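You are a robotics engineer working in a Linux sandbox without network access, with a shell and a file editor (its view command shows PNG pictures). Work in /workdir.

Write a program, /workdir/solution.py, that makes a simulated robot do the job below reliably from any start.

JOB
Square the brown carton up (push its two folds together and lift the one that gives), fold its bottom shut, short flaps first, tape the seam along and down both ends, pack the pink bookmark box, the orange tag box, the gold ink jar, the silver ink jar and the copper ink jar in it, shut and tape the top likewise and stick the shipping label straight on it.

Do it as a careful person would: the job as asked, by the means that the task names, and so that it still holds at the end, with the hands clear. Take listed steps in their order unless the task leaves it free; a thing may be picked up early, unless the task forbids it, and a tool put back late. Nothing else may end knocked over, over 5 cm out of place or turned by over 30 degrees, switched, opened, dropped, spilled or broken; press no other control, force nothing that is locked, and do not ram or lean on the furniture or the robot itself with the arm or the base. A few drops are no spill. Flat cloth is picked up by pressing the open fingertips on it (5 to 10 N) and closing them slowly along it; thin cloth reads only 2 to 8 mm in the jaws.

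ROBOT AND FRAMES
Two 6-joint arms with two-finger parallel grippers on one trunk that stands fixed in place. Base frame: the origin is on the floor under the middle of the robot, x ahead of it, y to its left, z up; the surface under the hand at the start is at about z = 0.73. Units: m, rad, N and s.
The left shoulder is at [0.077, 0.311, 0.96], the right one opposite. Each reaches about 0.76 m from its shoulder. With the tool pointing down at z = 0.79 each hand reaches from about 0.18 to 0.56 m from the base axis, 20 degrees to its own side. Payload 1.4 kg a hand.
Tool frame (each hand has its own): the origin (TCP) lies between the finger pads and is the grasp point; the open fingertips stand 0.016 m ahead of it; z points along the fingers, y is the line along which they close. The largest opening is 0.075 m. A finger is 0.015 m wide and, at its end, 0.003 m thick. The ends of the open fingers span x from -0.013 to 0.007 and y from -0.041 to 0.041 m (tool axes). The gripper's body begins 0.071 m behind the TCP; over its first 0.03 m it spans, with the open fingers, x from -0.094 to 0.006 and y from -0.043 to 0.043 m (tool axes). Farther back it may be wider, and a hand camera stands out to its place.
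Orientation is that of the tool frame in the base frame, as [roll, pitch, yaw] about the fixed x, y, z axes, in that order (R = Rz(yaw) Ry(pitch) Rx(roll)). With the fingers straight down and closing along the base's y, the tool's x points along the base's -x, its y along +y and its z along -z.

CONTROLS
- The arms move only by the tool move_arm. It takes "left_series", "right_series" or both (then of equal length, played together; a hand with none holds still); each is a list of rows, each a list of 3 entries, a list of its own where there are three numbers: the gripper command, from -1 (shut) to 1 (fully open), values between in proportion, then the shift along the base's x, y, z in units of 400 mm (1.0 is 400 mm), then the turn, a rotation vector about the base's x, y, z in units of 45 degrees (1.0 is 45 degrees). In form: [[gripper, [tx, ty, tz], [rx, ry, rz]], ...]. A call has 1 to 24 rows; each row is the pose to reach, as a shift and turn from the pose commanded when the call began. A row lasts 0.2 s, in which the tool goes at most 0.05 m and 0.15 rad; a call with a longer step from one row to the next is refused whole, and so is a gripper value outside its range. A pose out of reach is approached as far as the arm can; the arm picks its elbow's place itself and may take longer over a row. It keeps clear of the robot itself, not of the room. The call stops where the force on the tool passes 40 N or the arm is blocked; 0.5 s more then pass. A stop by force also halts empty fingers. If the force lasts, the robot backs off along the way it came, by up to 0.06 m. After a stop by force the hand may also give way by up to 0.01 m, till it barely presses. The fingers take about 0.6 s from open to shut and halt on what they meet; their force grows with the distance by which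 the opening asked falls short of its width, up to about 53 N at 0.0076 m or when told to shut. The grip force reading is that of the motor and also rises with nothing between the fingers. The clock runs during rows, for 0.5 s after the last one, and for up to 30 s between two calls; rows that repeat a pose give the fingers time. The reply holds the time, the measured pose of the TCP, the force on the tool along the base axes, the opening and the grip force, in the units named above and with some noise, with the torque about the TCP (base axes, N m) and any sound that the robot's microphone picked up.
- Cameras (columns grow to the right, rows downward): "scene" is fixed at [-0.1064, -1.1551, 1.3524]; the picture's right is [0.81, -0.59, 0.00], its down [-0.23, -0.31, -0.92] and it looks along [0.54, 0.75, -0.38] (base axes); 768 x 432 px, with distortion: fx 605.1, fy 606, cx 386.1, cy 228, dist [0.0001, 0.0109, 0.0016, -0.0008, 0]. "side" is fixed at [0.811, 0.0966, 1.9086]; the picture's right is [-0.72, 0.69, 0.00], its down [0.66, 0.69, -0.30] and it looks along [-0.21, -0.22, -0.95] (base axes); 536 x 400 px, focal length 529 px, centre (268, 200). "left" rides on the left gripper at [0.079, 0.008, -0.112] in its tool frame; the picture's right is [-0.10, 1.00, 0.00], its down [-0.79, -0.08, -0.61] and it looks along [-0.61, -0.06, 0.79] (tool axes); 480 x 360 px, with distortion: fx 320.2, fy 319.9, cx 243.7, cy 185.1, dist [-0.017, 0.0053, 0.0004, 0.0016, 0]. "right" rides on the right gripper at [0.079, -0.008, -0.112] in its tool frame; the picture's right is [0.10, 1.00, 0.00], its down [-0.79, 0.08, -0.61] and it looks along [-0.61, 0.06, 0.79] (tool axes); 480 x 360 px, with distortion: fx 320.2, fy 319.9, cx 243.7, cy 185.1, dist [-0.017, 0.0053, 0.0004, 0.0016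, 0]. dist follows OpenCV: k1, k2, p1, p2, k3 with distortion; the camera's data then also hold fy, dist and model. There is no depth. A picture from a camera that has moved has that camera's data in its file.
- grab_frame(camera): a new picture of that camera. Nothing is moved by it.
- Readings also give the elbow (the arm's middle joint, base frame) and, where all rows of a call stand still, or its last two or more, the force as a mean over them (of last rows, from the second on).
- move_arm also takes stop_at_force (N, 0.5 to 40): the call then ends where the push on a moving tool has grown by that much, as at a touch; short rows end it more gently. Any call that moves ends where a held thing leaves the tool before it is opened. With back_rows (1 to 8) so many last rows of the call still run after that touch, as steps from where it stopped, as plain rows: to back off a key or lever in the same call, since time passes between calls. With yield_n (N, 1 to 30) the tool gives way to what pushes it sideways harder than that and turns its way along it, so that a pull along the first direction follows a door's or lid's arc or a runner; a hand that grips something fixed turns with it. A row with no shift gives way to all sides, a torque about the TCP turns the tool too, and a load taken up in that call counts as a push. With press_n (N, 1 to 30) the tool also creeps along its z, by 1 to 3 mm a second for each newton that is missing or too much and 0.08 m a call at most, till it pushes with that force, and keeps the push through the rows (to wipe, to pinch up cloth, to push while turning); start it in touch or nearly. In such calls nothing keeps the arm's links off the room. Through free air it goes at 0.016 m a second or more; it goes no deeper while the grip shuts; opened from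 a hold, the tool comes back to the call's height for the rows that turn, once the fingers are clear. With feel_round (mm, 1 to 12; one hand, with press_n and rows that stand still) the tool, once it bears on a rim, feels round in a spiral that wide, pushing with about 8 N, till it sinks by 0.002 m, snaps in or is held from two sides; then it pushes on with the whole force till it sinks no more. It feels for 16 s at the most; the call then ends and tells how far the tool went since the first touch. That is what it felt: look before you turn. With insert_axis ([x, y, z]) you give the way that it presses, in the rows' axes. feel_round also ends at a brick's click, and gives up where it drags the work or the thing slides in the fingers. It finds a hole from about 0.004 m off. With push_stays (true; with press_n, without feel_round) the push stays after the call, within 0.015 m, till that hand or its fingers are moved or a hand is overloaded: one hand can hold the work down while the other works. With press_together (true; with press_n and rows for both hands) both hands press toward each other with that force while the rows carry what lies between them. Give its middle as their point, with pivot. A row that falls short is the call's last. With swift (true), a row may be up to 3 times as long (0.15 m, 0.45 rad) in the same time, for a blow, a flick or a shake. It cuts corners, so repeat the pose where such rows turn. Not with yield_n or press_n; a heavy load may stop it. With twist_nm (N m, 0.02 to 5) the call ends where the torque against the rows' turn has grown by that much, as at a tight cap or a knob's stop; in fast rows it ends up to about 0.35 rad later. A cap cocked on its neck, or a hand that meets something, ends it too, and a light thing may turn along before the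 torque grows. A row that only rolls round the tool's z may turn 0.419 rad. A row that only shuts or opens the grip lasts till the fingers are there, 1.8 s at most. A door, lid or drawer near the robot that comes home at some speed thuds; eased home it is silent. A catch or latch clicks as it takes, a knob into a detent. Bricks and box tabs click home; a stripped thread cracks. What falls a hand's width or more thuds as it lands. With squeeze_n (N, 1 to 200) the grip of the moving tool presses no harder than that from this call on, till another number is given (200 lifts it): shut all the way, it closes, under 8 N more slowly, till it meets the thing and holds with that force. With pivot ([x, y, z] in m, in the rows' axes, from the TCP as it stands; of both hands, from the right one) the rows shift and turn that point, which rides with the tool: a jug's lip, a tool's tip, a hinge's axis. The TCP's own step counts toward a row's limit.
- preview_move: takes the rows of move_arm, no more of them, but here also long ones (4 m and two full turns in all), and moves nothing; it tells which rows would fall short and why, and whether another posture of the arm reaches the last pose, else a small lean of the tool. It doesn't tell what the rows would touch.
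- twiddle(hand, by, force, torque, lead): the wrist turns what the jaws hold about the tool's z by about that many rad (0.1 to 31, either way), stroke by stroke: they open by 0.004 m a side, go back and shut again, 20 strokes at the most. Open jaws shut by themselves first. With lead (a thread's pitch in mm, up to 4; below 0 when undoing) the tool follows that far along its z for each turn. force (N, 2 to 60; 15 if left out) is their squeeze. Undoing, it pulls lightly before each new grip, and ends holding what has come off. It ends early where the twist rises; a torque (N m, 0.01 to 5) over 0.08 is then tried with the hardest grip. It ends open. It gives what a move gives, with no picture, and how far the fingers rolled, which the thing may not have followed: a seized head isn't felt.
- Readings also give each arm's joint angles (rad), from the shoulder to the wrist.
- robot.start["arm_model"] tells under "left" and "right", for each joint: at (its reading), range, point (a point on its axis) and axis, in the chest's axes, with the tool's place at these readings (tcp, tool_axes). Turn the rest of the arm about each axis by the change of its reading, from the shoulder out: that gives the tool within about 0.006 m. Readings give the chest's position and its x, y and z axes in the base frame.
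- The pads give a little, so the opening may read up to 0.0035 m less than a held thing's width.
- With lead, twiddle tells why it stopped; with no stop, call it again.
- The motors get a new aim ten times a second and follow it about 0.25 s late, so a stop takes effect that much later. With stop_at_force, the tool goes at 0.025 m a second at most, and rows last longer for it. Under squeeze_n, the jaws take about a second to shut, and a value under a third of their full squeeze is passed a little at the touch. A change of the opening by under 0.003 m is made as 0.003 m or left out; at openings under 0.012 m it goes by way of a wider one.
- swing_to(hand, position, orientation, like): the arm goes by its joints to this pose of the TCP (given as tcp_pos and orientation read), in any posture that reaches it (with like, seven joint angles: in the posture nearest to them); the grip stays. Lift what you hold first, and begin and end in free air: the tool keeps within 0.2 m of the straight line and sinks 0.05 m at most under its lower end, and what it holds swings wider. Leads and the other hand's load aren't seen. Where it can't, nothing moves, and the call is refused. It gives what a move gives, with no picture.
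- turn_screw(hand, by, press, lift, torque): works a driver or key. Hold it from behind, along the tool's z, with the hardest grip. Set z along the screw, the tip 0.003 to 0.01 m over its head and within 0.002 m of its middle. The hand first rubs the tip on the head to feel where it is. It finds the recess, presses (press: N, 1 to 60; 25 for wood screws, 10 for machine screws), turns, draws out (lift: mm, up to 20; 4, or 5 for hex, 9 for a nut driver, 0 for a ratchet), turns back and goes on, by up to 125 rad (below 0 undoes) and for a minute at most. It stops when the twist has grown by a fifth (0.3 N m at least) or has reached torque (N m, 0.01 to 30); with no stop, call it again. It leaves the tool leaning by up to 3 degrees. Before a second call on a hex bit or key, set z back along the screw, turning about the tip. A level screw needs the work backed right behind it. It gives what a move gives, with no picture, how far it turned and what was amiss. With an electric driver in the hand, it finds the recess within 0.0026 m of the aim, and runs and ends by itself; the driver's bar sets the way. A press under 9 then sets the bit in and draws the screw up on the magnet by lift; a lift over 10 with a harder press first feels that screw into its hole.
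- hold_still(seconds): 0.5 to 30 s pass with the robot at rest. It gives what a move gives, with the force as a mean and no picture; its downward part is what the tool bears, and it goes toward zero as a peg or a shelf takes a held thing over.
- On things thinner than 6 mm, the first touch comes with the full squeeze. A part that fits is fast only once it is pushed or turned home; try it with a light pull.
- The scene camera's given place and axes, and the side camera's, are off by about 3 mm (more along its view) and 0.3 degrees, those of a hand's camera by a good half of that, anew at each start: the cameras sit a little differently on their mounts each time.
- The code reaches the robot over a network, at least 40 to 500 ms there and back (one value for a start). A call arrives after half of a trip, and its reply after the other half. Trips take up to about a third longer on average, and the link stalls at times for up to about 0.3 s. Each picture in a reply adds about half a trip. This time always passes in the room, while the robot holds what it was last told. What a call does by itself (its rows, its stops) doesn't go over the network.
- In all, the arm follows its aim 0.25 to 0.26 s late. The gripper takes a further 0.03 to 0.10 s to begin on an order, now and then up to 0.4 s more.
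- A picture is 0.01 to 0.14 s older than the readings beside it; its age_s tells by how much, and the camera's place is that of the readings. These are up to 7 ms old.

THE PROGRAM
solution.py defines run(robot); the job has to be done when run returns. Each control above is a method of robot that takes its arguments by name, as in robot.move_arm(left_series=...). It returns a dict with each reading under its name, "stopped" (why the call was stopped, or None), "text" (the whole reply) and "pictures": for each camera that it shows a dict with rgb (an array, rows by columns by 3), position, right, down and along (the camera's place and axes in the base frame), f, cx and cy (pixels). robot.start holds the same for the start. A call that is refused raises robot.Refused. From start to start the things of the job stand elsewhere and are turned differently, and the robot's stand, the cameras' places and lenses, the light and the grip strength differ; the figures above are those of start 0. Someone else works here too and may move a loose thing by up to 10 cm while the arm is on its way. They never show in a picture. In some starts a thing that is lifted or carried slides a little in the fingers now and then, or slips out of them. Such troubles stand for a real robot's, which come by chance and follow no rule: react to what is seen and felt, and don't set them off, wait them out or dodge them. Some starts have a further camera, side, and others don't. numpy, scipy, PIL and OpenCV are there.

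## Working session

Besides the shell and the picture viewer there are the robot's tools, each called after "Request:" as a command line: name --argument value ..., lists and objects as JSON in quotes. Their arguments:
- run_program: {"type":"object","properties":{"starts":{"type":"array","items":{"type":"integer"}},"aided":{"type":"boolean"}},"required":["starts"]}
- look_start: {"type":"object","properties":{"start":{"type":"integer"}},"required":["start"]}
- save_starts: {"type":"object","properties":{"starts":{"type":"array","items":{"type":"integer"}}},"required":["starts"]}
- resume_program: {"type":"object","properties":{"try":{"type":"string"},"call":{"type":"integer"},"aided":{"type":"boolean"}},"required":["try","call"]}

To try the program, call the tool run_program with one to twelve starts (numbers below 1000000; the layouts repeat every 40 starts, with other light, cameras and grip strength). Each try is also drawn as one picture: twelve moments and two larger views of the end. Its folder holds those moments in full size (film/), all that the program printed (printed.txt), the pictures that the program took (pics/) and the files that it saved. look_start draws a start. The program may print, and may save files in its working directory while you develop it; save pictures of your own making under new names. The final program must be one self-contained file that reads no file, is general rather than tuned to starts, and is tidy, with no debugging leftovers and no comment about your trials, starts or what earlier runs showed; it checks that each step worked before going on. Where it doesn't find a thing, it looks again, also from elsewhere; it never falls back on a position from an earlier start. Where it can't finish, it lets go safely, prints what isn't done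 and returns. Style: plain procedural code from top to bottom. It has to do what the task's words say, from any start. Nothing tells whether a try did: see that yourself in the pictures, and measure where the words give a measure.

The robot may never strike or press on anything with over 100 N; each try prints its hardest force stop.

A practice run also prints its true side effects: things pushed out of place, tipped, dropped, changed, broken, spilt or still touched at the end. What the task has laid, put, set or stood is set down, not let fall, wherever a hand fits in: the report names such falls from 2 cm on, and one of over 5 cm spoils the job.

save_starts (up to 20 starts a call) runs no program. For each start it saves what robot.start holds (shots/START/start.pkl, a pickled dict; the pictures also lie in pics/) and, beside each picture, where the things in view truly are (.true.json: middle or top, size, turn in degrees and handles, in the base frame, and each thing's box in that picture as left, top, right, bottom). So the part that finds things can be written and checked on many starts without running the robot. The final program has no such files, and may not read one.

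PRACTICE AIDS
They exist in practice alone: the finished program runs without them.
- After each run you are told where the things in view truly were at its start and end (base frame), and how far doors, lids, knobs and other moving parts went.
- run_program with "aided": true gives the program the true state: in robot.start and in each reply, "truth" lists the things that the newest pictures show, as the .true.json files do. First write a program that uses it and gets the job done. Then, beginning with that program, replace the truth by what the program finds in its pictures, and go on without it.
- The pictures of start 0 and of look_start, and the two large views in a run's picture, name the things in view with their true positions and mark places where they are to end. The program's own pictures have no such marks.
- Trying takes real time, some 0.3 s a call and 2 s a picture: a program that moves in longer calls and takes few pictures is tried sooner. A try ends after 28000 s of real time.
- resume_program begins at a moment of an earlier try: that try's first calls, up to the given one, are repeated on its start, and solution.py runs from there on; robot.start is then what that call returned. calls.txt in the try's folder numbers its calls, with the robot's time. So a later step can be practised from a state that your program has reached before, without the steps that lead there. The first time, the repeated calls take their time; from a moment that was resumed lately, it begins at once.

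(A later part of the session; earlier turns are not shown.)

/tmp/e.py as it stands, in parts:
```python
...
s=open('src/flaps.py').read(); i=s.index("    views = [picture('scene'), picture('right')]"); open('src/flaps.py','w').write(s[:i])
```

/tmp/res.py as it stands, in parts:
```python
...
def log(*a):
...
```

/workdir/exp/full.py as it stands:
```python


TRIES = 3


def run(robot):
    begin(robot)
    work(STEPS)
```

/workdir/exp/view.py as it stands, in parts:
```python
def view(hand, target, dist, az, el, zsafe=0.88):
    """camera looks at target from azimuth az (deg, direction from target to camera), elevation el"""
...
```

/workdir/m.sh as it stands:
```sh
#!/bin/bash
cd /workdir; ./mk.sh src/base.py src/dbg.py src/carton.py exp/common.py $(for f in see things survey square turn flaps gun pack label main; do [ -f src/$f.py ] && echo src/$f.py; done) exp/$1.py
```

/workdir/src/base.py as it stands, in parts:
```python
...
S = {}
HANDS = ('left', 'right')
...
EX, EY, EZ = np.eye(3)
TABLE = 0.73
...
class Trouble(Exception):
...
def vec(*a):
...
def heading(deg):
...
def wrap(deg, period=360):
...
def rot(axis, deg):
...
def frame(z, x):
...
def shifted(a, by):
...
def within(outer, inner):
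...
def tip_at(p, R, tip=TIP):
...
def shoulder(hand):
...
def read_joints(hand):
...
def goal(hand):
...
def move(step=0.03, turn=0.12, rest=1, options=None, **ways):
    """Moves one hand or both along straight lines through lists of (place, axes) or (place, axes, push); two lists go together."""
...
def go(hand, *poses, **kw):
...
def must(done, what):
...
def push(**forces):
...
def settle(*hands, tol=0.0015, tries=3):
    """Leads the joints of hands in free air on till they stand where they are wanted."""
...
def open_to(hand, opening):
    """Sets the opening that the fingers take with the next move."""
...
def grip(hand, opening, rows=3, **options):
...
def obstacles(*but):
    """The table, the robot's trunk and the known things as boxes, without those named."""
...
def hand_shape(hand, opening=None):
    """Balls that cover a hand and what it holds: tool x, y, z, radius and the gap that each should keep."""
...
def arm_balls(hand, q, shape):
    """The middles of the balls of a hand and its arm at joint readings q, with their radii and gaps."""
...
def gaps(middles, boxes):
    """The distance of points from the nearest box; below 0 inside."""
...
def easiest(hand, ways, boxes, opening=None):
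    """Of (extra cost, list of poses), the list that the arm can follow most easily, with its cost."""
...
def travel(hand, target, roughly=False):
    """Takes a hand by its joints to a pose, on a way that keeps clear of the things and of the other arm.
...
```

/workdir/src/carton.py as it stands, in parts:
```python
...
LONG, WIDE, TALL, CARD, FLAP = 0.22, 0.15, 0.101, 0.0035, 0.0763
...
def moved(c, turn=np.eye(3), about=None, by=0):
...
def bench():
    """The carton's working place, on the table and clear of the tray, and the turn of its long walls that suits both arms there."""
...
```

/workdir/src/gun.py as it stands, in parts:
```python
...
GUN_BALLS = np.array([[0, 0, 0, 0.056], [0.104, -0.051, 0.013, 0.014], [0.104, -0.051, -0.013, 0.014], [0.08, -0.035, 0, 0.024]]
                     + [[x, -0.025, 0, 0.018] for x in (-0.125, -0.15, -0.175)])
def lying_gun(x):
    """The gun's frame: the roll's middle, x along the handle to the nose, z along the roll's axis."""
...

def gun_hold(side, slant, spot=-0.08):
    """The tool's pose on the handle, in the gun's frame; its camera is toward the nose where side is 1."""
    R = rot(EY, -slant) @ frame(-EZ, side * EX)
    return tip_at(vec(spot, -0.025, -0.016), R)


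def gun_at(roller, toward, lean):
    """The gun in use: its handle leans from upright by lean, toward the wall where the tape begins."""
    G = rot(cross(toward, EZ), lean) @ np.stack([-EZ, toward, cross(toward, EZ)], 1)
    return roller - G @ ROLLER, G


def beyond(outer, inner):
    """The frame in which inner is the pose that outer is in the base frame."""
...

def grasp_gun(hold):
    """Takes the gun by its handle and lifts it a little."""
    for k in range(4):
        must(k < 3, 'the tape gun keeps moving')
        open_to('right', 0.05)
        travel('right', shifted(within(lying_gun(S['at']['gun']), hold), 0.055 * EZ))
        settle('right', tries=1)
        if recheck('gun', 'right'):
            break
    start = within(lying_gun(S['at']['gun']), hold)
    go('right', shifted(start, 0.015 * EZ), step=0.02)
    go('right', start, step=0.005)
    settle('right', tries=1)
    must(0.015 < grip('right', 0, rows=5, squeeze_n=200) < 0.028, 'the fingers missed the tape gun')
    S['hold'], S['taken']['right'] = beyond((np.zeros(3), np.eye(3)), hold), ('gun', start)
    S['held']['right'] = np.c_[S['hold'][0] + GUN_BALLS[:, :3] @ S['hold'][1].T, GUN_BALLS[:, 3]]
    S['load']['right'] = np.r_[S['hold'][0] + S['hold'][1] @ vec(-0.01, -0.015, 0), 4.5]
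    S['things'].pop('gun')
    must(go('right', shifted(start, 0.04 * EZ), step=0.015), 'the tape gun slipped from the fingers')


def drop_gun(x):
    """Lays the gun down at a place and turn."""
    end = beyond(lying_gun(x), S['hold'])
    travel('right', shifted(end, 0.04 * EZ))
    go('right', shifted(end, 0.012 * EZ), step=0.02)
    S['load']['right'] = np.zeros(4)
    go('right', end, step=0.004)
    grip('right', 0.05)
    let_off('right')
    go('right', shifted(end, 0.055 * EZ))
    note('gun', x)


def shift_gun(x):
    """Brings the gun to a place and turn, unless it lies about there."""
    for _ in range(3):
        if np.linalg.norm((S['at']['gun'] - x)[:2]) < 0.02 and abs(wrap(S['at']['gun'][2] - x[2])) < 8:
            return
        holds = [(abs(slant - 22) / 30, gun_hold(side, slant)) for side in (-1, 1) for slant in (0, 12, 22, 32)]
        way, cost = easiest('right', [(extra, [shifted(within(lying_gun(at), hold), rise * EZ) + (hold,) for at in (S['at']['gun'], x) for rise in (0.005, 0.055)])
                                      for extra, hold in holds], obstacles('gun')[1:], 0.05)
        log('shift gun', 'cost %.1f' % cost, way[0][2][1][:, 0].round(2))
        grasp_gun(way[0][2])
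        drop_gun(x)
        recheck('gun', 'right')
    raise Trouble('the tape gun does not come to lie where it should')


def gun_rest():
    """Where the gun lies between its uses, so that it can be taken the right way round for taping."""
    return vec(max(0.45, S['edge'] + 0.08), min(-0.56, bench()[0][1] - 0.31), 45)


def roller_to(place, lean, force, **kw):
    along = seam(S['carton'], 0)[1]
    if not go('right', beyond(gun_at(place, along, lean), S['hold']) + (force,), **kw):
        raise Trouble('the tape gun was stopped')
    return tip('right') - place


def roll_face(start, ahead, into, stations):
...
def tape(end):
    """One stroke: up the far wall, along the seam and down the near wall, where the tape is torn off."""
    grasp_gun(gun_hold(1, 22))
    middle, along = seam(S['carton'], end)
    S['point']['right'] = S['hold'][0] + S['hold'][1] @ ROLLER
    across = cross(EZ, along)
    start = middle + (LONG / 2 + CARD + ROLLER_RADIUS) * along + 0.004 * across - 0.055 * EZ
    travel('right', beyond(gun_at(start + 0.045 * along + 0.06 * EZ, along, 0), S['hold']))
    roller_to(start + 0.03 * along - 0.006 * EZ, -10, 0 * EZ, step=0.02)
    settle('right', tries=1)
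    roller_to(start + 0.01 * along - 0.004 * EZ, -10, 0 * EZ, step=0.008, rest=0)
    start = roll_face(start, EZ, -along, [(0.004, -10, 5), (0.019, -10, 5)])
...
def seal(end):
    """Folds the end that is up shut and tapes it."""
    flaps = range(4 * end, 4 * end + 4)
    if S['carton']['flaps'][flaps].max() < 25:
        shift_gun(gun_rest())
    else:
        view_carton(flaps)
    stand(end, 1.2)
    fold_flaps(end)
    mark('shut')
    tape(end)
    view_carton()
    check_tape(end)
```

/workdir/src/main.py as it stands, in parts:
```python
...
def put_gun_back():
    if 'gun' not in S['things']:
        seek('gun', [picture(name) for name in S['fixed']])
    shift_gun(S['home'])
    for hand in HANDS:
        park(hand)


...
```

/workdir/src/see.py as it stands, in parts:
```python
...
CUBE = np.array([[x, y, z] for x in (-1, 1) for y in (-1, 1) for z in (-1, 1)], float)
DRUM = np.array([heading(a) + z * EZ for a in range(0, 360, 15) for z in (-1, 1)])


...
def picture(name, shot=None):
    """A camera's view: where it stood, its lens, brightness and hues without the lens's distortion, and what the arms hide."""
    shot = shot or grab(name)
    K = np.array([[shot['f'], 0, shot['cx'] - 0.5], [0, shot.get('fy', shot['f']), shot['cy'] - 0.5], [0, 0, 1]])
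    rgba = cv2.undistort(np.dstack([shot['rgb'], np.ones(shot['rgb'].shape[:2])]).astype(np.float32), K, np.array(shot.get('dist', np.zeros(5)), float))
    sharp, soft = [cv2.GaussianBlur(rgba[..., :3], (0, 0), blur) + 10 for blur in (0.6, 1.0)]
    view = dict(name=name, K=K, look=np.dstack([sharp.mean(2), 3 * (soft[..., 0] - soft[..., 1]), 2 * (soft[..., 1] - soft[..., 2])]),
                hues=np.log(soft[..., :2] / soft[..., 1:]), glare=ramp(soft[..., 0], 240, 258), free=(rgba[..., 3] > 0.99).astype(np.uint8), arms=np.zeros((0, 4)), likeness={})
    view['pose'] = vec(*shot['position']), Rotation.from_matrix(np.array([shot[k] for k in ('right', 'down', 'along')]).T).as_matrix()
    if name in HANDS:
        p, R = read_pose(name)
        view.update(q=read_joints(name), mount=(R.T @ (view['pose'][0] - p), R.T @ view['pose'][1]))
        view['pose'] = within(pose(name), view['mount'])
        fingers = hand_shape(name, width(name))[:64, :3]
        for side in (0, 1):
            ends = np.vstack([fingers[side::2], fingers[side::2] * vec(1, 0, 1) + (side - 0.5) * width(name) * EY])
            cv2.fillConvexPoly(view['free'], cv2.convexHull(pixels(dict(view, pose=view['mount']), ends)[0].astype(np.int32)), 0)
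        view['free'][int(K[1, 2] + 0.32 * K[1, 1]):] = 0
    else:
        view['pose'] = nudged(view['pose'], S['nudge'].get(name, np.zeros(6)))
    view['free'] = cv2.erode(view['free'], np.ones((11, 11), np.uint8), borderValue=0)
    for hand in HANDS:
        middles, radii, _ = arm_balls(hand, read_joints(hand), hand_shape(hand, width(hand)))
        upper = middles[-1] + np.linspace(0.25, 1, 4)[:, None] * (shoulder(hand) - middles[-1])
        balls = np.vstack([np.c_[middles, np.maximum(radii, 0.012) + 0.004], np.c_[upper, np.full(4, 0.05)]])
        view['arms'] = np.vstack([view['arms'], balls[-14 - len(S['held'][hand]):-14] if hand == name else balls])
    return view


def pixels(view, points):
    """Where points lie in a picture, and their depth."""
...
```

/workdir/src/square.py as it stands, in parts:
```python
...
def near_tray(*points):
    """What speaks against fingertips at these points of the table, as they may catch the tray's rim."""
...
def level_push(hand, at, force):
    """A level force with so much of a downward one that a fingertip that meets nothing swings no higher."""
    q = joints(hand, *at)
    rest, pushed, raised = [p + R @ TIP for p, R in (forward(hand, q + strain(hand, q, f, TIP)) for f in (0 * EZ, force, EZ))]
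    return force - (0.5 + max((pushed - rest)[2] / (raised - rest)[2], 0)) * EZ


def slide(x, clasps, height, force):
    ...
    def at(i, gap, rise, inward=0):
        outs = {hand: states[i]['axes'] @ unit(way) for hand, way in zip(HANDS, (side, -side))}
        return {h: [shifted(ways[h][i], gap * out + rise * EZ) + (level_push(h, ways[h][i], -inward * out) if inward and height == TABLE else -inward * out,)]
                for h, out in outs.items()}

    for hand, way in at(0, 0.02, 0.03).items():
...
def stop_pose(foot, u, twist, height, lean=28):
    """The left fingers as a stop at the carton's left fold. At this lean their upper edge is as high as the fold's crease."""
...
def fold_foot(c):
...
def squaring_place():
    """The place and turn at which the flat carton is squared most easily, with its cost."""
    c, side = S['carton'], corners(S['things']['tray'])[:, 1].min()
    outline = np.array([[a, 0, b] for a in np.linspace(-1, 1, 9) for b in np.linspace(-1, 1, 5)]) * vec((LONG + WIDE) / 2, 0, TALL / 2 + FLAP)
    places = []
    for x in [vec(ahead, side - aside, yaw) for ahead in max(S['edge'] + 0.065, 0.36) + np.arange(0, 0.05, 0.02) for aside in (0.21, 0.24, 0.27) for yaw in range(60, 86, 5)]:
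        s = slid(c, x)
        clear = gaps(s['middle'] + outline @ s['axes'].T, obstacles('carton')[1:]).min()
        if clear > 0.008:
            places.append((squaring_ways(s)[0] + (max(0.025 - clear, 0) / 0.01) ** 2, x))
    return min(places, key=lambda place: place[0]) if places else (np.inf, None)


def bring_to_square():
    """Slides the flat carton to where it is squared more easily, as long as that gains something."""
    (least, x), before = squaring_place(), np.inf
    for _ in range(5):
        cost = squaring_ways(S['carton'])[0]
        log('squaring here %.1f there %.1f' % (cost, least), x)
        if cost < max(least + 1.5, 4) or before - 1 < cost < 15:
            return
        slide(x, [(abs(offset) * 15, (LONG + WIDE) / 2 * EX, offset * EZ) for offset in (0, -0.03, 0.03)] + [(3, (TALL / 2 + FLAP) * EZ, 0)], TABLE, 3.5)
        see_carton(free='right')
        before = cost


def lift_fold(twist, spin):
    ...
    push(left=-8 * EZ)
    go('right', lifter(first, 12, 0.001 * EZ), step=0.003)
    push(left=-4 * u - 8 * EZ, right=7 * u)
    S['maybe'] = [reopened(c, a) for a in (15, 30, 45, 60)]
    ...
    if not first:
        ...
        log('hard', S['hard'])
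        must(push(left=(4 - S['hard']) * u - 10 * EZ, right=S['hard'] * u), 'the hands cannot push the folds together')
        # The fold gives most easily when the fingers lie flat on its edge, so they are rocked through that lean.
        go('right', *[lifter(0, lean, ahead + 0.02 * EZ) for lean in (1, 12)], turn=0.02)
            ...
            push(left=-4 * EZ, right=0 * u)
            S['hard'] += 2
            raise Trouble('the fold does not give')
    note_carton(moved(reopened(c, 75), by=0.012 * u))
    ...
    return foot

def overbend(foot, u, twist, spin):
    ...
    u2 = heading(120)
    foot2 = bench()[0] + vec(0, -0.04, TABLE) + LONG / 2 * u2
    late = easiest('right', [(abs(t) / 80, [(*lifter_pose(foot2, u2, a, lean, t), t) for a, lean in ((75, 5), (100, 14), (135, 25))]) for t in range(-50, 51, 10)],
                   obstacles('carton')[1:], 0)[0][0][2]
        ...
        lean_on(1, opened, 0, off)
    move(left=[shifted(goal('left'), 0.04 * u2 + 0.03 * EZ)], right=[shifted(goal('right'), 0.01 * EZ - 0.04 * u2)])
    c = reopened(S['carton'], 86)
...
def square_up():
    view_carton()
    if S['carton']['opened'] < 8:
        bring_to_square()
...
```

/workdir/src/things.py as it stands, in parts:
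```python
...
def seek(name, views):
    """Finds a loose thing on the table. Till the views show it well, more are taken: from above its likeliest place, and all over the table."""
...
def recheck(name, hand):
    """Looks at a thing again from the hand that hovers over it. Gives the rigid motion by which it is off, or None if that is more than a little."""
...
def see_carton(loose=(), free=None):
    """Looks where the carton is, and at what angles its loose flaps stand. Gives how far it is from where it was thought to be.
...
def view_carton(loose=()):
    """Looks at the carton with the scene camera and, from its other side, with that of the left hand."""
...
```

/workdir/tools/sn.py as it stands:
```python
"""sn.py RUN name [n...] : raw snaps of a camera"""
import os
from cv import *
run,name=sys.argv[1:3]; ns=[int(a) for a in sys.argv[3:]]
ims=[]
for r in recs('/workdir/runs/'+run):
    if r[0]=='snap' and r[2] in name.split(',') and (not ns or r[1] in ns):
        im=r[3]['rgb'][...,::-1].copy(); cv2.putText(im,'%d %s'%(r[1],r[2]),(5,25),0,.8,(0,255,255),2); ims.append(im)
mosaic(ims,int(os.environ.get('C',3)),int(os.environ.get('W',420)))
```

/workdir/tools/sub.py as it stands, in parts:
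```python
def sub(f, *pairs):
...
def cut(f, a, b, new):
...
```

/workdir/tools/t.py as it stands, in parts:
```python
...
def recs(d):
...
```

```bash
cd /workdir && cat tools/sub.py && cat > /tmp/e1.py <<'E'
exec(open('tools/sub.py').read())
sub('src/see.py',
("DRUM = np.array([heading(a) + z * EZ for a in range(0, 360, 15) for z in (-1, 1)])\n",
 "DRUM = np.array([heading(a) + z * EZ for a in range(0, 360, 15) for z in (-1, 1)])\n"
 "PLINTH = np.array([[x, y, z] for x in (-0.08, 0.16) for y in np.linspace(-0.45, 0.45, 19) for z in (0.7, 0.862)])\n"),
("""S['nudge'].get(name, np.zeros(6)))
""", """S['nudge'].get(name, np.zeros(6)))
        uv, depth = pixels(view, PLINTH)
        cv2.fillConvexPoly(view['free'], cv2.convexHull(uv[depth > 0.1].astype(np.int32)), 0)
"""),
("""        upper = middles[-1] + np.linspace(0.25, 1, 4)[:, None] * (shoulder(hand) - middles[-1])
        balls = np.vstack([np.c_[middles, np.maximum(radii, 0.012) + 0.004], np.c_[upper, np.full(4, 0.05)]])
        view['arms'] = np.vstack([view['arms'], balls[-14 - len(S['held'][hand]):-14] if hand == name else balls])
""", """        upper = np.vstack([np.linspace(middles[-1], shoulder(hand), 5)[1:], shoulder(hand) - 0.06 * EZ])
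        balls = np.vstack([np.c_[middles, np.maximum(radii, 0.012) + 0.004], np.c_[upper, np.full(5, 0.05)]])
        view['arms'] = np.vstack([view['arms'], balls[-15 - len(S['held'][hand]):-15] if hand == name else balls])
"""),
("and what the arms hide.", "and what the robot hides."))
sub('src/square.py',
("return force - (0.5 + max(", "return force - (1.3 + max("),
("""        see_carton(free='right')
        before = cost""", """        view_carton()
        before = cost"""),
("(max(0.025 - clear, 0) / 0.01) ** 2, x))", "(max(0.025 - clear, 0) / 0.01) ** 2 + near_tray(fold_foot(s) + 0.03 * s['axes'][:, 0]), x))"),
("""        must(push(left=(4 - S['hard']) * u - 10 * EZ, right=S['hard'] * u), 'the hands cannot push the folds together')
""", """        if not push(left=(4 - S['hard']) * u - 10 * EZ, right=S['hard'] * u):
            S['hard'] -= 2
            raise Trouble('the hands cannot push the folds together')
"""),
("S['hard'] += 2\n", "S['hard'] += 1.5\n"))
cut('src/gun.py', 'def gun_hold(', 'def gun_at(', '''def gun_hold(side, slant, tilt=0):
    """The tool's pose on the handle, in the gun's frame; its camera is toward the nose where side is 1."""
    return tip_at(vec(-0.08, -0.025, 0) - 0.016 * rot(EX, tilt) @ EZ, rot(EX, tilt) @ rot(EY, -slant) @ frame(-EZ, side * EX))


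''')
sub('src/gun.py', ("its handle leans from upright by lean, toward the wall where the tape begins.", "its handle leans from upright by lean, toward the end where the tape is torn off."))
cut('src/gun.py', 'def grasp_gun(', 'def drop_gun(', '''def grasp_gun(side, slant, tilt=0):
    """Takes the gun by its handle and lifts it a little, unless it has been moved. Taken with a tilt, it comes to lie square in the fingers."""
    open_to('right', 0.05)
    travel('right', shifted(within(lying_gun(S['at']['gun']), gun_hold(side, slant, tilt)), 0.055 * EZ))
    settle('right', tries=1)
    if not recheck('gun', 'right'):
        return False
    start = within(lying_gun(S['at']['gun']), gun_hold(side, slant, tilt))
    go('right', shifted(start, 0.015 * EZ), step=0.02)
    go('right', start, step=0.005)
    settle('right', tries=1)
    must(0.015 < grip('right', 0, rows=5, squeeze_n=200) < 0.028 + abs(tilt) / 4000, 'the fingers missed the tape gun')
    S['hold'], S['taken']['right'] = beyond((np.zeros(3), np.eye(3)), gun_hold(side, slant)), ('gun', start)
    S['held']['right'] = np.c_[S['hold'][0] + GUN_BALLS[:, :3] @ S['hold'][1].T, GUN_BALLS[:, 3]]
    S['load']['right'] = np.r_[S['hold'][0] + S['hold'][1] @ vec(-0.01, -0.015, 0), 4.5]
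    S['things'].pop('gun')
    must(go('right', shifted(start, (0.04 + abs(tilt) / 1000) * EZ), step=0.015), 'the tape gun slipped from the fingers')
    return True


''')
cut('src/gun.py', 'def shift_gun(', 'def gun_rest(', '''def shift_gun(x):
    """Brings the gun to a place and turn, unless it lies about there; where no one hold will do for the whole turn, in stages."""
    if 'gun' not in S['things']:
        seek('gun', [picture(name) for name in S['fixed']])
    for _ in range(6):
        now, boxes, ways = S['at']['gun'], obstacles('gun')[1:], []
        turn = wrap(x[2] - now[2])
        if np.linalg.norm((now - x)[:2]) < 0.02 and abs(turn) < 8:
            return
        for extra, rest in [(0, 0)] + [(15 + abs(rest) / 10, rest) for rest in range(-120, 121, 20) if 0 < abs(rest) < abs(turn) - 10]:
            there = lying_gun(x - rest * EZ)
            if not rest or (gaps(there[0] + GUN_BALLS[:, :3] @ there[1].T, boxes) - GUN_BALLS[:, 3]).min() > 0.02:
                for hold in [(side, slant, tilt) for side in (-1, 1) for slant in (-30, -15, 0, 12, 22, 32, 45) for tilt in range(-30, 31, 10)]:
                    ends = within(lying_gun(now), gun_hold(*hold)), within(there, gun_hold(*hold[:2]))
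                    ways.append((extra + abs(hold[1] - 22) / 30 + abs(hold[2]) / 3, [shifted(end, rise * EZ) + (hold, rest) for end in ends for rise in (0.005, 0.055)]))
        way, cost = easiest('right', ways, boxes, 0.05)
        log('shift gun', 'cost %.1f' % cost, way[0][2:])
        if cost > 80:
            del S['things']['gun']
            raise Trouble('the tape gun is out of reach')
        if grasp_gun(*way[0][2]):
            drop_gun(x - way[0][3] * EZ)
            recheck('gun', 'right')
    raise Trouble('the tape gun does not come to lie where it should')


''')
sub('src/gun.py', ("    grasp_gun(gun_hold(1, 22))\n", "    must(grasp_gun(1, 22) or grasp_gun(1, 22), 'the tape gun keeps moving')\n"),
("""    if S['carton']['flaps'][flaps].max() < 25:
        shift_gun(gun_rest())
    else:
        view_carton(flaps)
""", """    if S['carton']['flaps'][flaps].max() >= 25:
        view_carton(flaps)
    shift_gun(gun_rest())
"""))
sub('src/main.py', ("""    if 'gun' not in S['things']:
        seek('gun', [picture(name) for name in S['fixed']])
""", ""))
E
python3 /tmp/e1.py && ./m.sh full && cd tools && python3 fv.py 102_start204 68 72 103
```

```text
def sub(f, *pairs):
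    s=open(f).read()
    for a,b in pairs:
        assert a in s, (f,a)
        s=s.replace(a,b)
    open(f,'w').write(s)
def cut(f, a, b, new):
    s=open(f).read(); i=s.index(a); j=s.index(b,i+1) if b else len(s)
    open(f,'w').write(s[:i]+new+s[j:])
68 scene [ 0.366 -0.232 78.634]
[ 0.369 -0.23  78.819] 0.8901098901098901
72 left [ 0.366 -0.232 78.581]
[ 0.366 -0.23  78.757] 0.8363636363636363
103 left [ 0.363 -0.21  82.178]
[ 0.363 -0.208 82.222] 0.864406779661017
```

View /workdir/v/a.png

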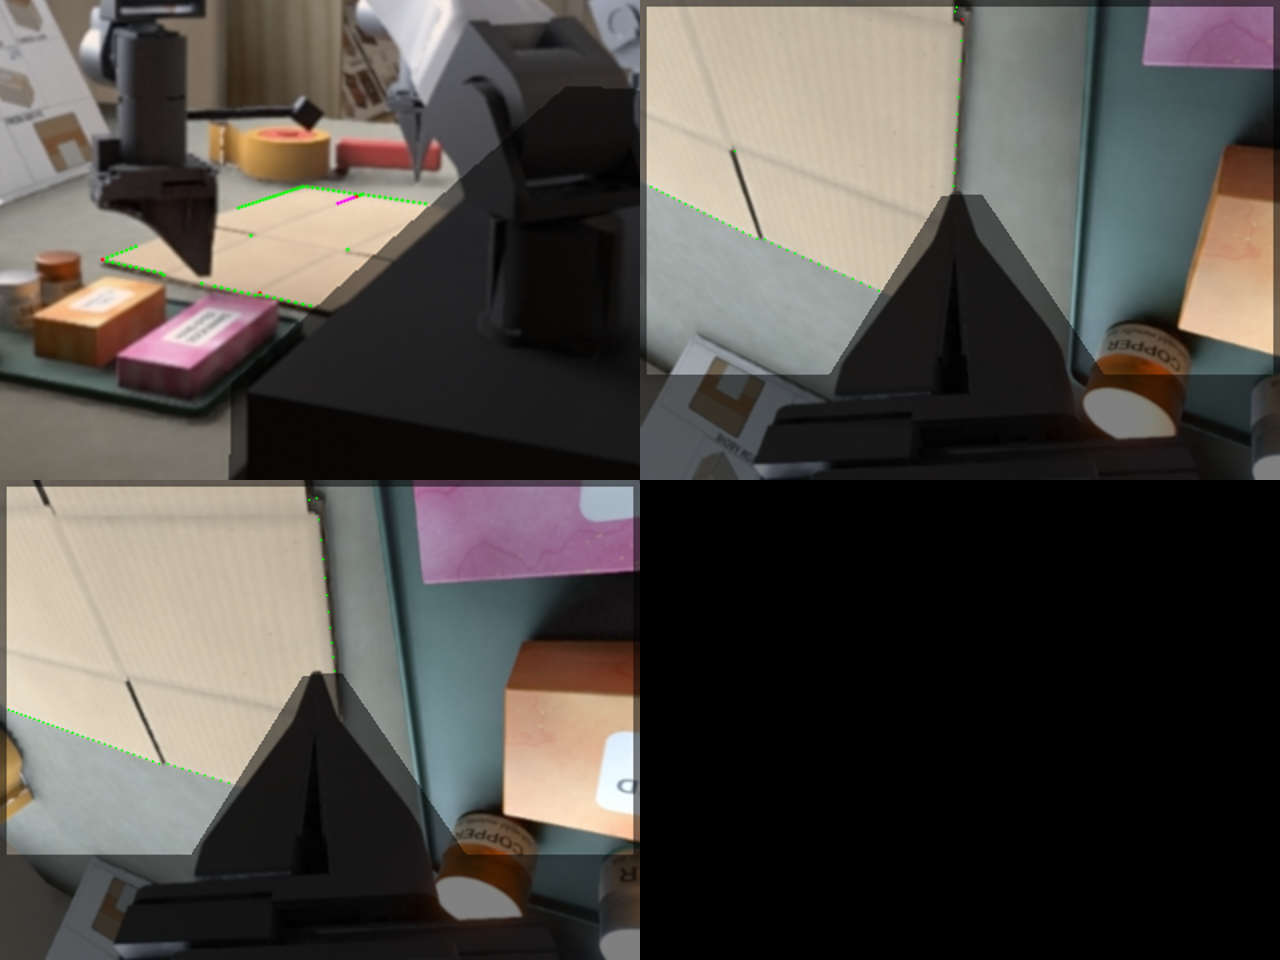

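```bash
cd /workdir && python3 - <<'E'
exec(open('tools/sub.py').read())
sub('src/square.py', ("""        return {h: [shifted(ways[h][i], gap * out + rise * EZ) + (level_push(h, ways[h][i], -inward * out) if inward and height == TABLE else -inward * out,)]
                for h, out in outs.items()}
""", """        forces = {h: -inward * out for h, out in outs.items()}
        if inward and height == TABLE:
            gone = {h: ways[h][i][0] - ways[h][0][0] for h in HANDS}
            forces = {h: level_push(h, ways[h][i], forces[h] + 1.2 * gone[h] / (np.linalg.norm(gone[h]) + 0.003)) for h in HANDS}
        return {h: [shifted(ways[h][i], gap * out + rise * EZ) + (forces[h],)] for h, out in outs.items()}
"""))
E
cd tools; cat > nu.py <<'E'
from cv import *
# nu.py RUNS : calls in which loose things moved by over 2 mm
for run in sys.argv[1:]:
    last={}
    for r in recs('/workdir/runs/'+run):
        rep=r[2] if r[0]=='move' else r[4]
        t=rep.get('truth') or []; t=t['things'] if isinstance(t,dict) else t
        for x in t:
            n=x['name']
            if 'carton' in n or 'centre' not in x: continue
            p=np.array(x['centre'])
            if n in last and np.linalg.norm(p-last[n][0])>.002 and abs(p[2]-last[n][0][2])<.003 and p[2]<.78 and np.linalg.norm(p-last[n][0])<.12:
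                print(run,last[n][1],'-',r[1],n,last[n][0],(1000*(p-last[n][0])).round(0))
            last[n]=(p,r[1])
E
python3 nu.py $(ls ../runs | grep ^102)
```

```text
102_start211 108 - 109 orange tag box [0.374 0.044 0.75 ] [-4. 14.  0.]
102_start234 105 - 106 pink bookmark box [0.285 0.005 0.746] [-5.  6.  0.]
102_start234 105 - 106 orange tag box [0.37  0.005 0.75 ] [-11.  24.   0.]
```

```bash
cd /workdir && grep -n -A0 "#10[2-9] \|square" runs/102_start234/log.txt | head -30; grep -n "#10[5-9] \|#11[01] \|square" runs/102_start211/log.txt; cd tools; python3 sn.py 102_start234 scene 98 99 100 105 106 107 108 109 110 111 112 113 114 115 116 117 118 119 120 121 122
```

```text
139:square 0 (10, 30) cost 4.7
--
198:  #102 l [ 374. -185.  746.] e [-1.  5. -6.] F [ 0. -1. -1.] w0.0/41 
199:  #102 r [ 454. -324.  862.] e [ 5. -6.  3.] F [-4.  0.  0.] w0.0/40 
200:  #103 l [ 373. -184.  746.] e [-2.  5. -6.] F [-0. -1. -0.] w0.0/40 
201:  #103 r [ 469. -356.  877.] e [ 2. -7.  1.] F [-3.  1. -1.] w0.0/40 
202:  #104 l [ 373. -184.  745.] e [-2.  5. -6.] F [ 0. -1.  0.] w0.0/41 
203:  #104 r [ 482. -376.  888.] e [ 2. -5.  2.] F [-4.  2. -1.] w0.0/40 
204:  #105 l [ 373. -184.  745.] e [-2.  5. -7.] F [-0. -0. -1.] w0.0/40 
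205:  #105 r [ 489. -388.  899.] e [ 2. -5.  2.] F [-4.  2. -1.] w0.0/40 
206:  #106 l [ 353. -151.  780.] e [-2.  4. -2.] F [ 1. -2. -2.] w0.0/40 
207:  #106 r [ 507. -422.  909.] e [ 1. -5.  2.] F [-5.  3. -1.] w0.0/40 
--
210:  #107 l [364. -74. 988.] e [ 1.  1. -5.] F [-1.  1. -1.] w0.0/40 
211:  #108 l [367. -75. 990.] e [ 3.  0. -2.] F [ 0.  1. -2.] w0.0/40 
148:square 0 (20, 30) cost 5.3
206:  #105 l [ 371. -157.  746.] e [-4.  5. -6.] F [-0. -1.  1.] w0.0/38 
207:  #105 r [ 452. -290.  860.] e [ 3. -1.  1.] F [-4.  0. -1.] w0.0/40 
208:  #106 l [ 371. -156.  745.] e [-4.  5. -7.] F [0. 0. 1.] w0.0/38 
209:  #106 r [ 470. -322.  876.] e [ 3. -1.  1.] F [-3.  0. -0.] w0.0/40 
210:  #107 l [ 371. -156.  745.] e [-4.  5. -7.] F [-1. -0.  1.] w0.0/38 
211:  #107 r [ 482. -345.  887.] e [ 2. -2.  1.] F [-4.  1. -1.] w0.0/40 
212:  #108 l [ 371. -156.  745.] e [-4.  5. -7.] F [ 0. -0. -0.] w0.0/38 
213:  #108 r [ 489. -355.  899.] e [ 2. -1.  2.] F [-4.  1. -0.] w0.0/40 
214:  #109 l [ 354. -125.  779.] e [-1.  2. -3.] F [ 1. -2. -2.] w0.0/38 
215:  #109 r [ 506. -389.  909.] e [-1. -0.  2.] F [-5.  1. -1.] w0.0/40 
218:  #110 l [364. -45. 993.] e [ 0.  2. -0.] F [ 1.  0. -1.] w0.0/38 
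219:  #111 l [367. -44. 997.] e [4. 3. 3.] F [ 1.  0. -1.] w0.0/38 
```

```bash
cd /workdir/tools; cat > nu2.py <<'E'
from cv import *
for run,n in (('102_start234',105),('102_start211',108),('102_start205',0),('102_start202',0)):
  for r in recs('/workdir/runs/'+run):
    if r[0]=='move' and r[1]==n:
        S.update(r[3]); S['last']=r[2]
        m,rad,gap=arm_balls('left',read_joints('left'),hand_shape('left',0))
        for name in ('orange','pink'):
            d=gaps(m,S['things'][name])-rad; i=np.argsort(d)[:4]; print(run,name,S['at'][name],i,len(d),d[i].round(3),m[i].round(3))
        print(np.degrees(read_joints('left')).round())
E
python3 nu2.py
```

```text
102_start234 orange [ 0.367  0.009 90.228] [70 73 83 76] 96 [-0.008  0.004  0.012  0.016] [[ 0.391 -0.054  0.768]
 [ 0.37  -0.066  0.768]
 [ 0.35  -0.055  0.813]
 [ 0.35  -0.078  0.768]]
102_start234 pink [ 0.282  0.01  90.37 ] [79 76 83 78] 96 [0.013 0.025 0.032 0.039] [[ 0.329 -0.09   0.768]
 [ 0.35  -0.078  0.768]
 [ 0.35  -0.055  0.813]
 [ 0.336 -0.102  0.795]]
[-51.  57. 111. -54. -10. -82.]
102_start211 orange [ 0.37   0.044 86.535] [70 73 83 69] 96 [-0.003  0.011  0.013  0.021] [[ 0.389 -0.025  0.766]
 [ 0.368 -0.037  0.767]
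 [ 0.348 -0.026  0.812]
 [ 0.396 -0.038  0.793]]
102_start211 pink [ 0.285  0.049 86.807] [79 76 83 84] 96 [0.02  0.028 0.031 0.041] [[ 0.327 -0.062  0.768]
 [ 0.347 -0.049  0.767]
 [ 0.348 -0.026  0.812]
 [ 0.331  0.005  0.832]]
[-47.  57. 115. -54. -13. -84.]
```

```bash
cd /workdir && python3 - <<'E'
exec(open('tools/sub.py').read())
sub('src/square.py', ("""    foot2 = bench()[0] + vec(0, -0.04, TABLE) + LONG / 2 * u2
""", """    feet = [bench()[0] + vec(0, -aside, TABLE) + LONG / 2 * u2 for aside in (0.04, 0.052, 0.064, 0.076)]
    foot2 = easiest('left', [(k / 2, [(*stop_pose(at + 0.005 * u2, u2, 0, 0.014, 62), at)]) for k, at in enumerate(feet)], obstacles('carton')[1:], 0)[0][0][2]
"""),
("""    move(left=[shifted(goal('left'), 0.04 * u2 + 0.03 * EZ)], right=""",
"""    move(left=[stop_pose(foot2 + ahead * u2, u2, 0, height, lean) for ahead, height, lean in ((0.008, 0.035, 55), (0.03, 0.07, 45))], right="""))
E
./m.sh full; cat tools/dsq.sh; (OMP_NUM_THREADS=1 LIM=6 python3 tools/dry.py 34 11 2>&1 | tail -20)
```

```text
#!/bin/bash
# dry run of the squaring only
cd /workdir; PATCH="del STEPS[2:]" OMP_NUM_THREADS=1 LIM=${LIM:-3} python3 tools/dry.py "$@"
34 507c 1037s 21s sl:9 clri:9 paor:7  
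11 509c 1092s 19s clri:8 paor:7  
```

```bash
cd /workdir && sed -i 's/TRIES = 3/TRIES = 4/' exp/full.py && ./m.sh full && tail -8 solution.py
```

```text
TRIES = 4


def run(robot):
    begin(robot)
    work(STEPS)
```

Request:
run_program --starts '[255,256,257,258,259,260,261,262,264,265,267,268]' --aided true

```text
start 255: the program ran to its end; ended at 1340 s after 645 calls; force stops 0; side effects: none; picture: runs/103_start255/film.png
truly, at the start (base frame, m): pink bookmark box middle [0.283, 0.087, 0.746], turned -88.0 degrees; brown carton inside top [0.299, -0.14, 0.808], turned -104.0 degrees; orange tag box middle [0.368, 0.089, 0.75], turned -88.0 degrees; gold ink jar middle [0.444, 0.155, 0.754], turned -88.0 degrees; silver ink jar middle [0.445, 0.091, 0.754], turned -88.0 degrees; copper ink jar middle [0.447, 0.027, 0.754], turned -88.0 degrees; shipping label middle [0.596, 0.038, 0.805], turned -91.0 degrees; brown carton left wall middle [0.351, -0.117, 0.738], turned to 2.0 degrees (shut 90.0, open 0.0); brown carton left top flap middle [0.433, -0.137, 0.738], turned to 0.0 degrees (shut 90.0, open 0.0); brown carton front top flap middle [0.428, -0.172, 0.732], turned to 0.0 degrees (shut 90.0, open 0.0); brown carton left bottom flap middle [0.268, -0.096, 0.738], turned to 0.0 degrees (shut 90.0, open 0.0); brown carton front bottom flap middle [0.256, -0.13, 0.732], turned to 0.0 degrees (shut 90.0, open 0.0); brown carton back wall middle [0.306, -0.296, 0.741], turned to 178.0 degrees (shut 90.0, open 0.0); brown carton back top flap middle [0.393, -0.318, 0.741], turned to 0.0 degrees (shut 90.0, open 0.0); brown carton back bottom flap middle [0.22, -0.275, 0.741], turned to 0.0 degrees (shut 90.0, open 0.0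); brown carton right wall middle [0.298, -0.331, 0.734], turned to 2.0 degrees (shut 90.0, open 0.0)
truly, at the end (base frame, m): brown carton middle [0.486, -0.14, 0.782], turned -42.0 degrees; pink bookmark box middle [0.472, -0.185, 0.75], turned 138.0 degrees; brown carton inside top [0.435, -0.197, 0.739], turned -42.0 degrees; orange tag box middle [0.449, -0.245, 0.755], turned 136.0 degrees; gold ink jar middle [0.511, -0.229, 0.782], turned 176.0 degrees; silver ink jar middle [0.27, -0.053, 0.75], turned 166.0 degrees; copper ink jar middle [0.447, 0.028, 0.754], turned -89.0 degrees; shipping label middle [0.596, 0.038, 0.805], turned -91.0 degrees; brown carton back top flap middle [0.39, -0.258, 0.874], turned to -1.0 degrees (shut 90.0, open 0.0); brown carton right top flap middle [0.523, -0.273, 0.868], turned to -1.4 degrees (shut 90.0, open 0.0); brown carton back wall middle [0.389, -0.259, 0.785], turned to 92.5 degrees (shut 90.0, open 0.0); red tape gun middle [0.423, -0.593, 0.759], turned 44.0 degrees; brown carton right wall middle [0.521, -0.273, 0.784], turned to 87.5 degrees (shut 90.0, open 0.0); orange t-shirt middle [0.601, 0.353, 0.766], its own corners (two of the hem, then the upper outer ends) [[0.605, 0.274, 0.735], [0.597, 0.346, 0.735], [0.699, 0.402, 0.735], [0.524, 0.298, 0.735]], the middle of its top edge [0.624, 0.437, 0.739], 21% lying open; brown carton left top flap middle [0.355, -0.124, 0.868], turned to 0.8 degrees (shut 90.0, open 0.0); brown carton back bottom flap middle [0.414, -0.231, 0.733], turned to 89.1 degrees (shut 90.0, open 0.0)
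truly, parts that move: brown carton left wall turns from 90 (shut) to 0 (open) degrees: 2 at the start, 2 to 135 on the way, 87.5 at the end; brown carton left top flap turns from 90 (shut) to 0 (open) degrees: 0 at the start, -4.5 to 0.8 on the way, 0.8 at the end; brown carton front top flap turns from 90 (shut) to 0 (open) degrees: 0 at the start, -2.2 to 3.2 on the way, 1.4 at the end; brown carton left bottom flap turns from 90 (shut) to 0 (open) degrees: 0 at the start, -0.4 to 95.7 on the way, 89.7 at the end; brown carton front bottom flap turns from 90 (shut) to 0 (open) degrees: 0 at the start, 0 to 90.3 on the way, 90.1 at the end; brown carton back wall turns from 90 (shut) to 0 (open) degrees: 178 at the start, 45 to 178 on the way, 92.5 at the end; brown carton back top flap turns from 90 (shut) to 0 (open) degrees: 0 at the start, -1.3 to 1.3 on the way, -1 at the end; brown carton back bottom flap turns from 90 (shut) to 0 (open) degrees: 0 at the start, -16.8 to 89.3 on the way, 89.1 at the end
While finding the things: the shipping label is not to be found.
While packing the silver ink jar: the silver ink jar was moved.
While packing the silver ink jar: the silver ink jar is out of reach.
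While packing the silver ink jar: the silver ink jar was moved.
While packing the silver ink jar: the silver ink jar is out of reach.
Not done: packing the silver ink jar; packing the copper ink jar; shutting and taping the top; taking the label; laying the label on; rubbing the label on; putting the tape gun back.

start 256: the program ran to its end; ended at 1765 s after 813 calls; force stops 0; side effects: none; picture: runs/103_start256/film.png
truly, at the start (base frame, m): brown carton middle [0.479, -0.11, 0.732], turned -77.0 degrees; pink bookmark box middle [0.437, 0.147, 0.746], turned -88.0 degrees; brown carton inside top [0.435, -0.12, 0.808], turned -77.0 degrees; orange tag box middle [0.522, 0.15, 0.75], turned -88.0 degrees; gold ink jar middle [0.597, 0.217, 0.754], turned -88.0 degrees; silver ink jar middle [0.6, 0.153, 0.754], turned -88.0 degrees; copper ink jar middle [0.603, 0.089, 0.754], turned -88.0 degrees; shipping label middle [0.744, 0.092, 0.805], turned -87.0 degrees; brown carton left bottom flap middle [0.388, -0.095, 0.738], turned to 0.0 degrees (shut 90.0, open 0.0); brown carton front bottom flap middle [0.392, -0.13, 0.732], turned to 0.0 degrees (shut 90.0, open 0.0); brown carton left wall middle [0.471, -0.076, 0.738], turned to 2.0 degrees (shut 90.0, open 0.0); brown carton back bottom flap middle [0.426, -0.276, 0.741], turned to 0.0 degrees (shut 90.0, open 0.0); brown carton right bottom flap middle [0.437, -0.309, 0.734], turned to -0.0 degrees (shut 90.0, open 0.0); brown carton back wall middle [0.512, -0.256, 0.741], turned to 178.0 degrees (shut 90.0, open 0.0); brown carton left top flap middle [0.554, -0.057, 0.738], turned to 0.0 degrees (shut 90.0, open 0.0); brown carton front top flap middle [0.566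, -0.09, 0.732], turned to 0.0 degrees (shut 90.0, open 0.0)
truly, at the end (base frame, m): brown carton middle [0.503, -0.147, 0.782], turned -38.0 degrees; pink bookmark box middle [0.494, -0.194, 0.749], turned -39.0 degrees; brown carton inside top [0.456, -0.207, 0.738], turned -38.0 degrees; orange tag box middle [0.467, -0.256, 0.753], turned -43.0 degrees; gold ink jar middle [0.544, -0.234, 0.781], turned 143.0 degrees; copper ink jar middle [0.603, 0.089, 0.754], turned -88.0 degrees; shipping label middle [0.744, 0.092, 0.805], turned -87.0 degrees; brown carton back top flap middle [0.41, -0.27, 0.871], turned to -0.3 degrees (shut 90.0, open 0.0); brown carton back wall middle [0.41, -0.27, 0.783], turned to 91.3 degrees (shut 90.0, open 0.0); brown carton right top flap middle [0.545, -0.278, 0.867], turned to -1.4 degrees (shut 90.0, open 0.0); red tape gun middle [0.428, -0.591, 0.759], turned 44.0 degrees; brown carton left top flap middle [0.37, -0.14, 0.867], turned to 1.0 degrees (shut 90.0, open 0.0); brown carton right wall middle [0.545, -0.278, 0.783], turned to 88.7 degrees (shut 90.0, open 0.0); brown carton back bottom flap middle [0.434, -0.24, 0.732], turned to 89.9 degrees (shut 90.0, open 0.0); brown carton front top flap middle [0.503, -0.148, 0.871], turned to 1.3 degrees (shut 90.0, open 0.0); brown carton right bottom flap middle [0.514, -0.255, 0.736], turned to 89.7 degrees (shut 90.0, open 0.0)
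truly, parts that move: brown carton left bottom flap turns from 90 (shut) to 0 (open) degrees: 0 at the start, -0.9 to 96.6 on the way, 89.7 at the end; brown carton front bottom flap turns from 90 (shut) to 0 (open) degrees: 0 at the start, 0 to 90.3 on the way, 90 at the end; brown carton left wall turns from 90 (shut) to 0 (open) degrees: 2 at the start, 2 to 135 on the way, 88.7 at the end; brown carton back bottom flap turns from 90 (shut) to 0 (open) degrees: 0 at the start, -1.9 to 90.2 on the way, 89.9 at the end; brown carton right bottom flap turns from 90 (shut) to 0 (open) degrees: -0 at the start, -4.1 to 172 on the way, 89.7 at the end; brown carton back wall turns from 90 (shut) to 0 (open) degrees: 178 at the start, 45 to 178 on the way, 91.3 at the end; brown carton left top flap turns from 90 (shut) to 0 (open) degrees: 0 at the start, -4 to 2.2 on the way, 1 at the end; brown carton front top flap turns from 90 (shut) to 0 (open) degrees: 0 at the start, -2.2 to 1.7 on the way, 1.3 at the end
While squaring the carton up: the fold did not lift.
While packing the orange tag box: the orange tag box was moved.
While packing the orange tag box: the orange tag box is out of reach.
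While packing the silver ink jar: the silver ink jar was moved.
While packing the silver ink jar: the silver ink jar is not to be found.
While packing the silver ink jar: the silver ink jar is not to be found.
While packing the silver ink jar: the silver ink jar is not to be found.
Not done: packing the silver ink jar; packing the copper ink jar; shutting and taping the top; taking the label; laying the label on; rubbing the label on; putting the tape gun back.

start 257: the program ran to its end; ended at 1577 s after 841 calls; force stops 0; side effects: none; picture: runs/103_start257/film.png
truly, at the start (base frame, m): pink bookmark box middle [0.278, 0.007, 0.746], turned -90.0 degrees; brown carton inside top [0.307, -0.238, 0.808], turned -99.0 degrees; orange tag box middle [0.363, 0.006, 0.75], turned -90.0 degrees; gold ink jar middle [0.441, 0.07, 0.754], turned -90.0 degrees; silver ink jar middle [0.441, 0.006, 0.754], turned -90.0 degrees; copper ink jar middle [0.441, -0.058, 0.754], turned -90.0 degrees; shipping label middle [0.586, -0.064, 0.805], turned -92.0 degrees; brown carton front bottom flap middle [0.263, -0.231, 0.732], turned to 0.0 degrees (shut 90.0, open 0.0); brown carton left bottom flap middle [0.272, -0.197, 0.738], turned to 0.0 degrees (shut 90.0, open 0.0); brown carton left wall middle [0.356, -0.211, 0.738], turned to 2.0 degrees (shut 90.0, open 0.0); brown carton back bottom flap middle [0.239, -0.379, 0.741], turned to 0.0 degrees (shut 90.0, open 0.0); brown carton back wall middle [0.326, -0.394, 0.741], turned to 178.0 degrees (shut 90.0, open 0.0); brown carton right bottom flap middle [0.237, -0.415, 0.734], turned to -0.0 degrees (shut 90.0, open 0.0); brown carton right wall middle [0.321, -0.428, 0.734],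 turned to 2.0 degrees (shut 90.0, open 0.0); brown carton left top flap middle [0.44, -0.225, 0.738], turned to 0.0 degrees (shut 90.0, open 0.0); brown carton front top flap middle [0.438, -0.26, 0.732], turned to 0.0 degrees (shut 90.0, open 0.0)
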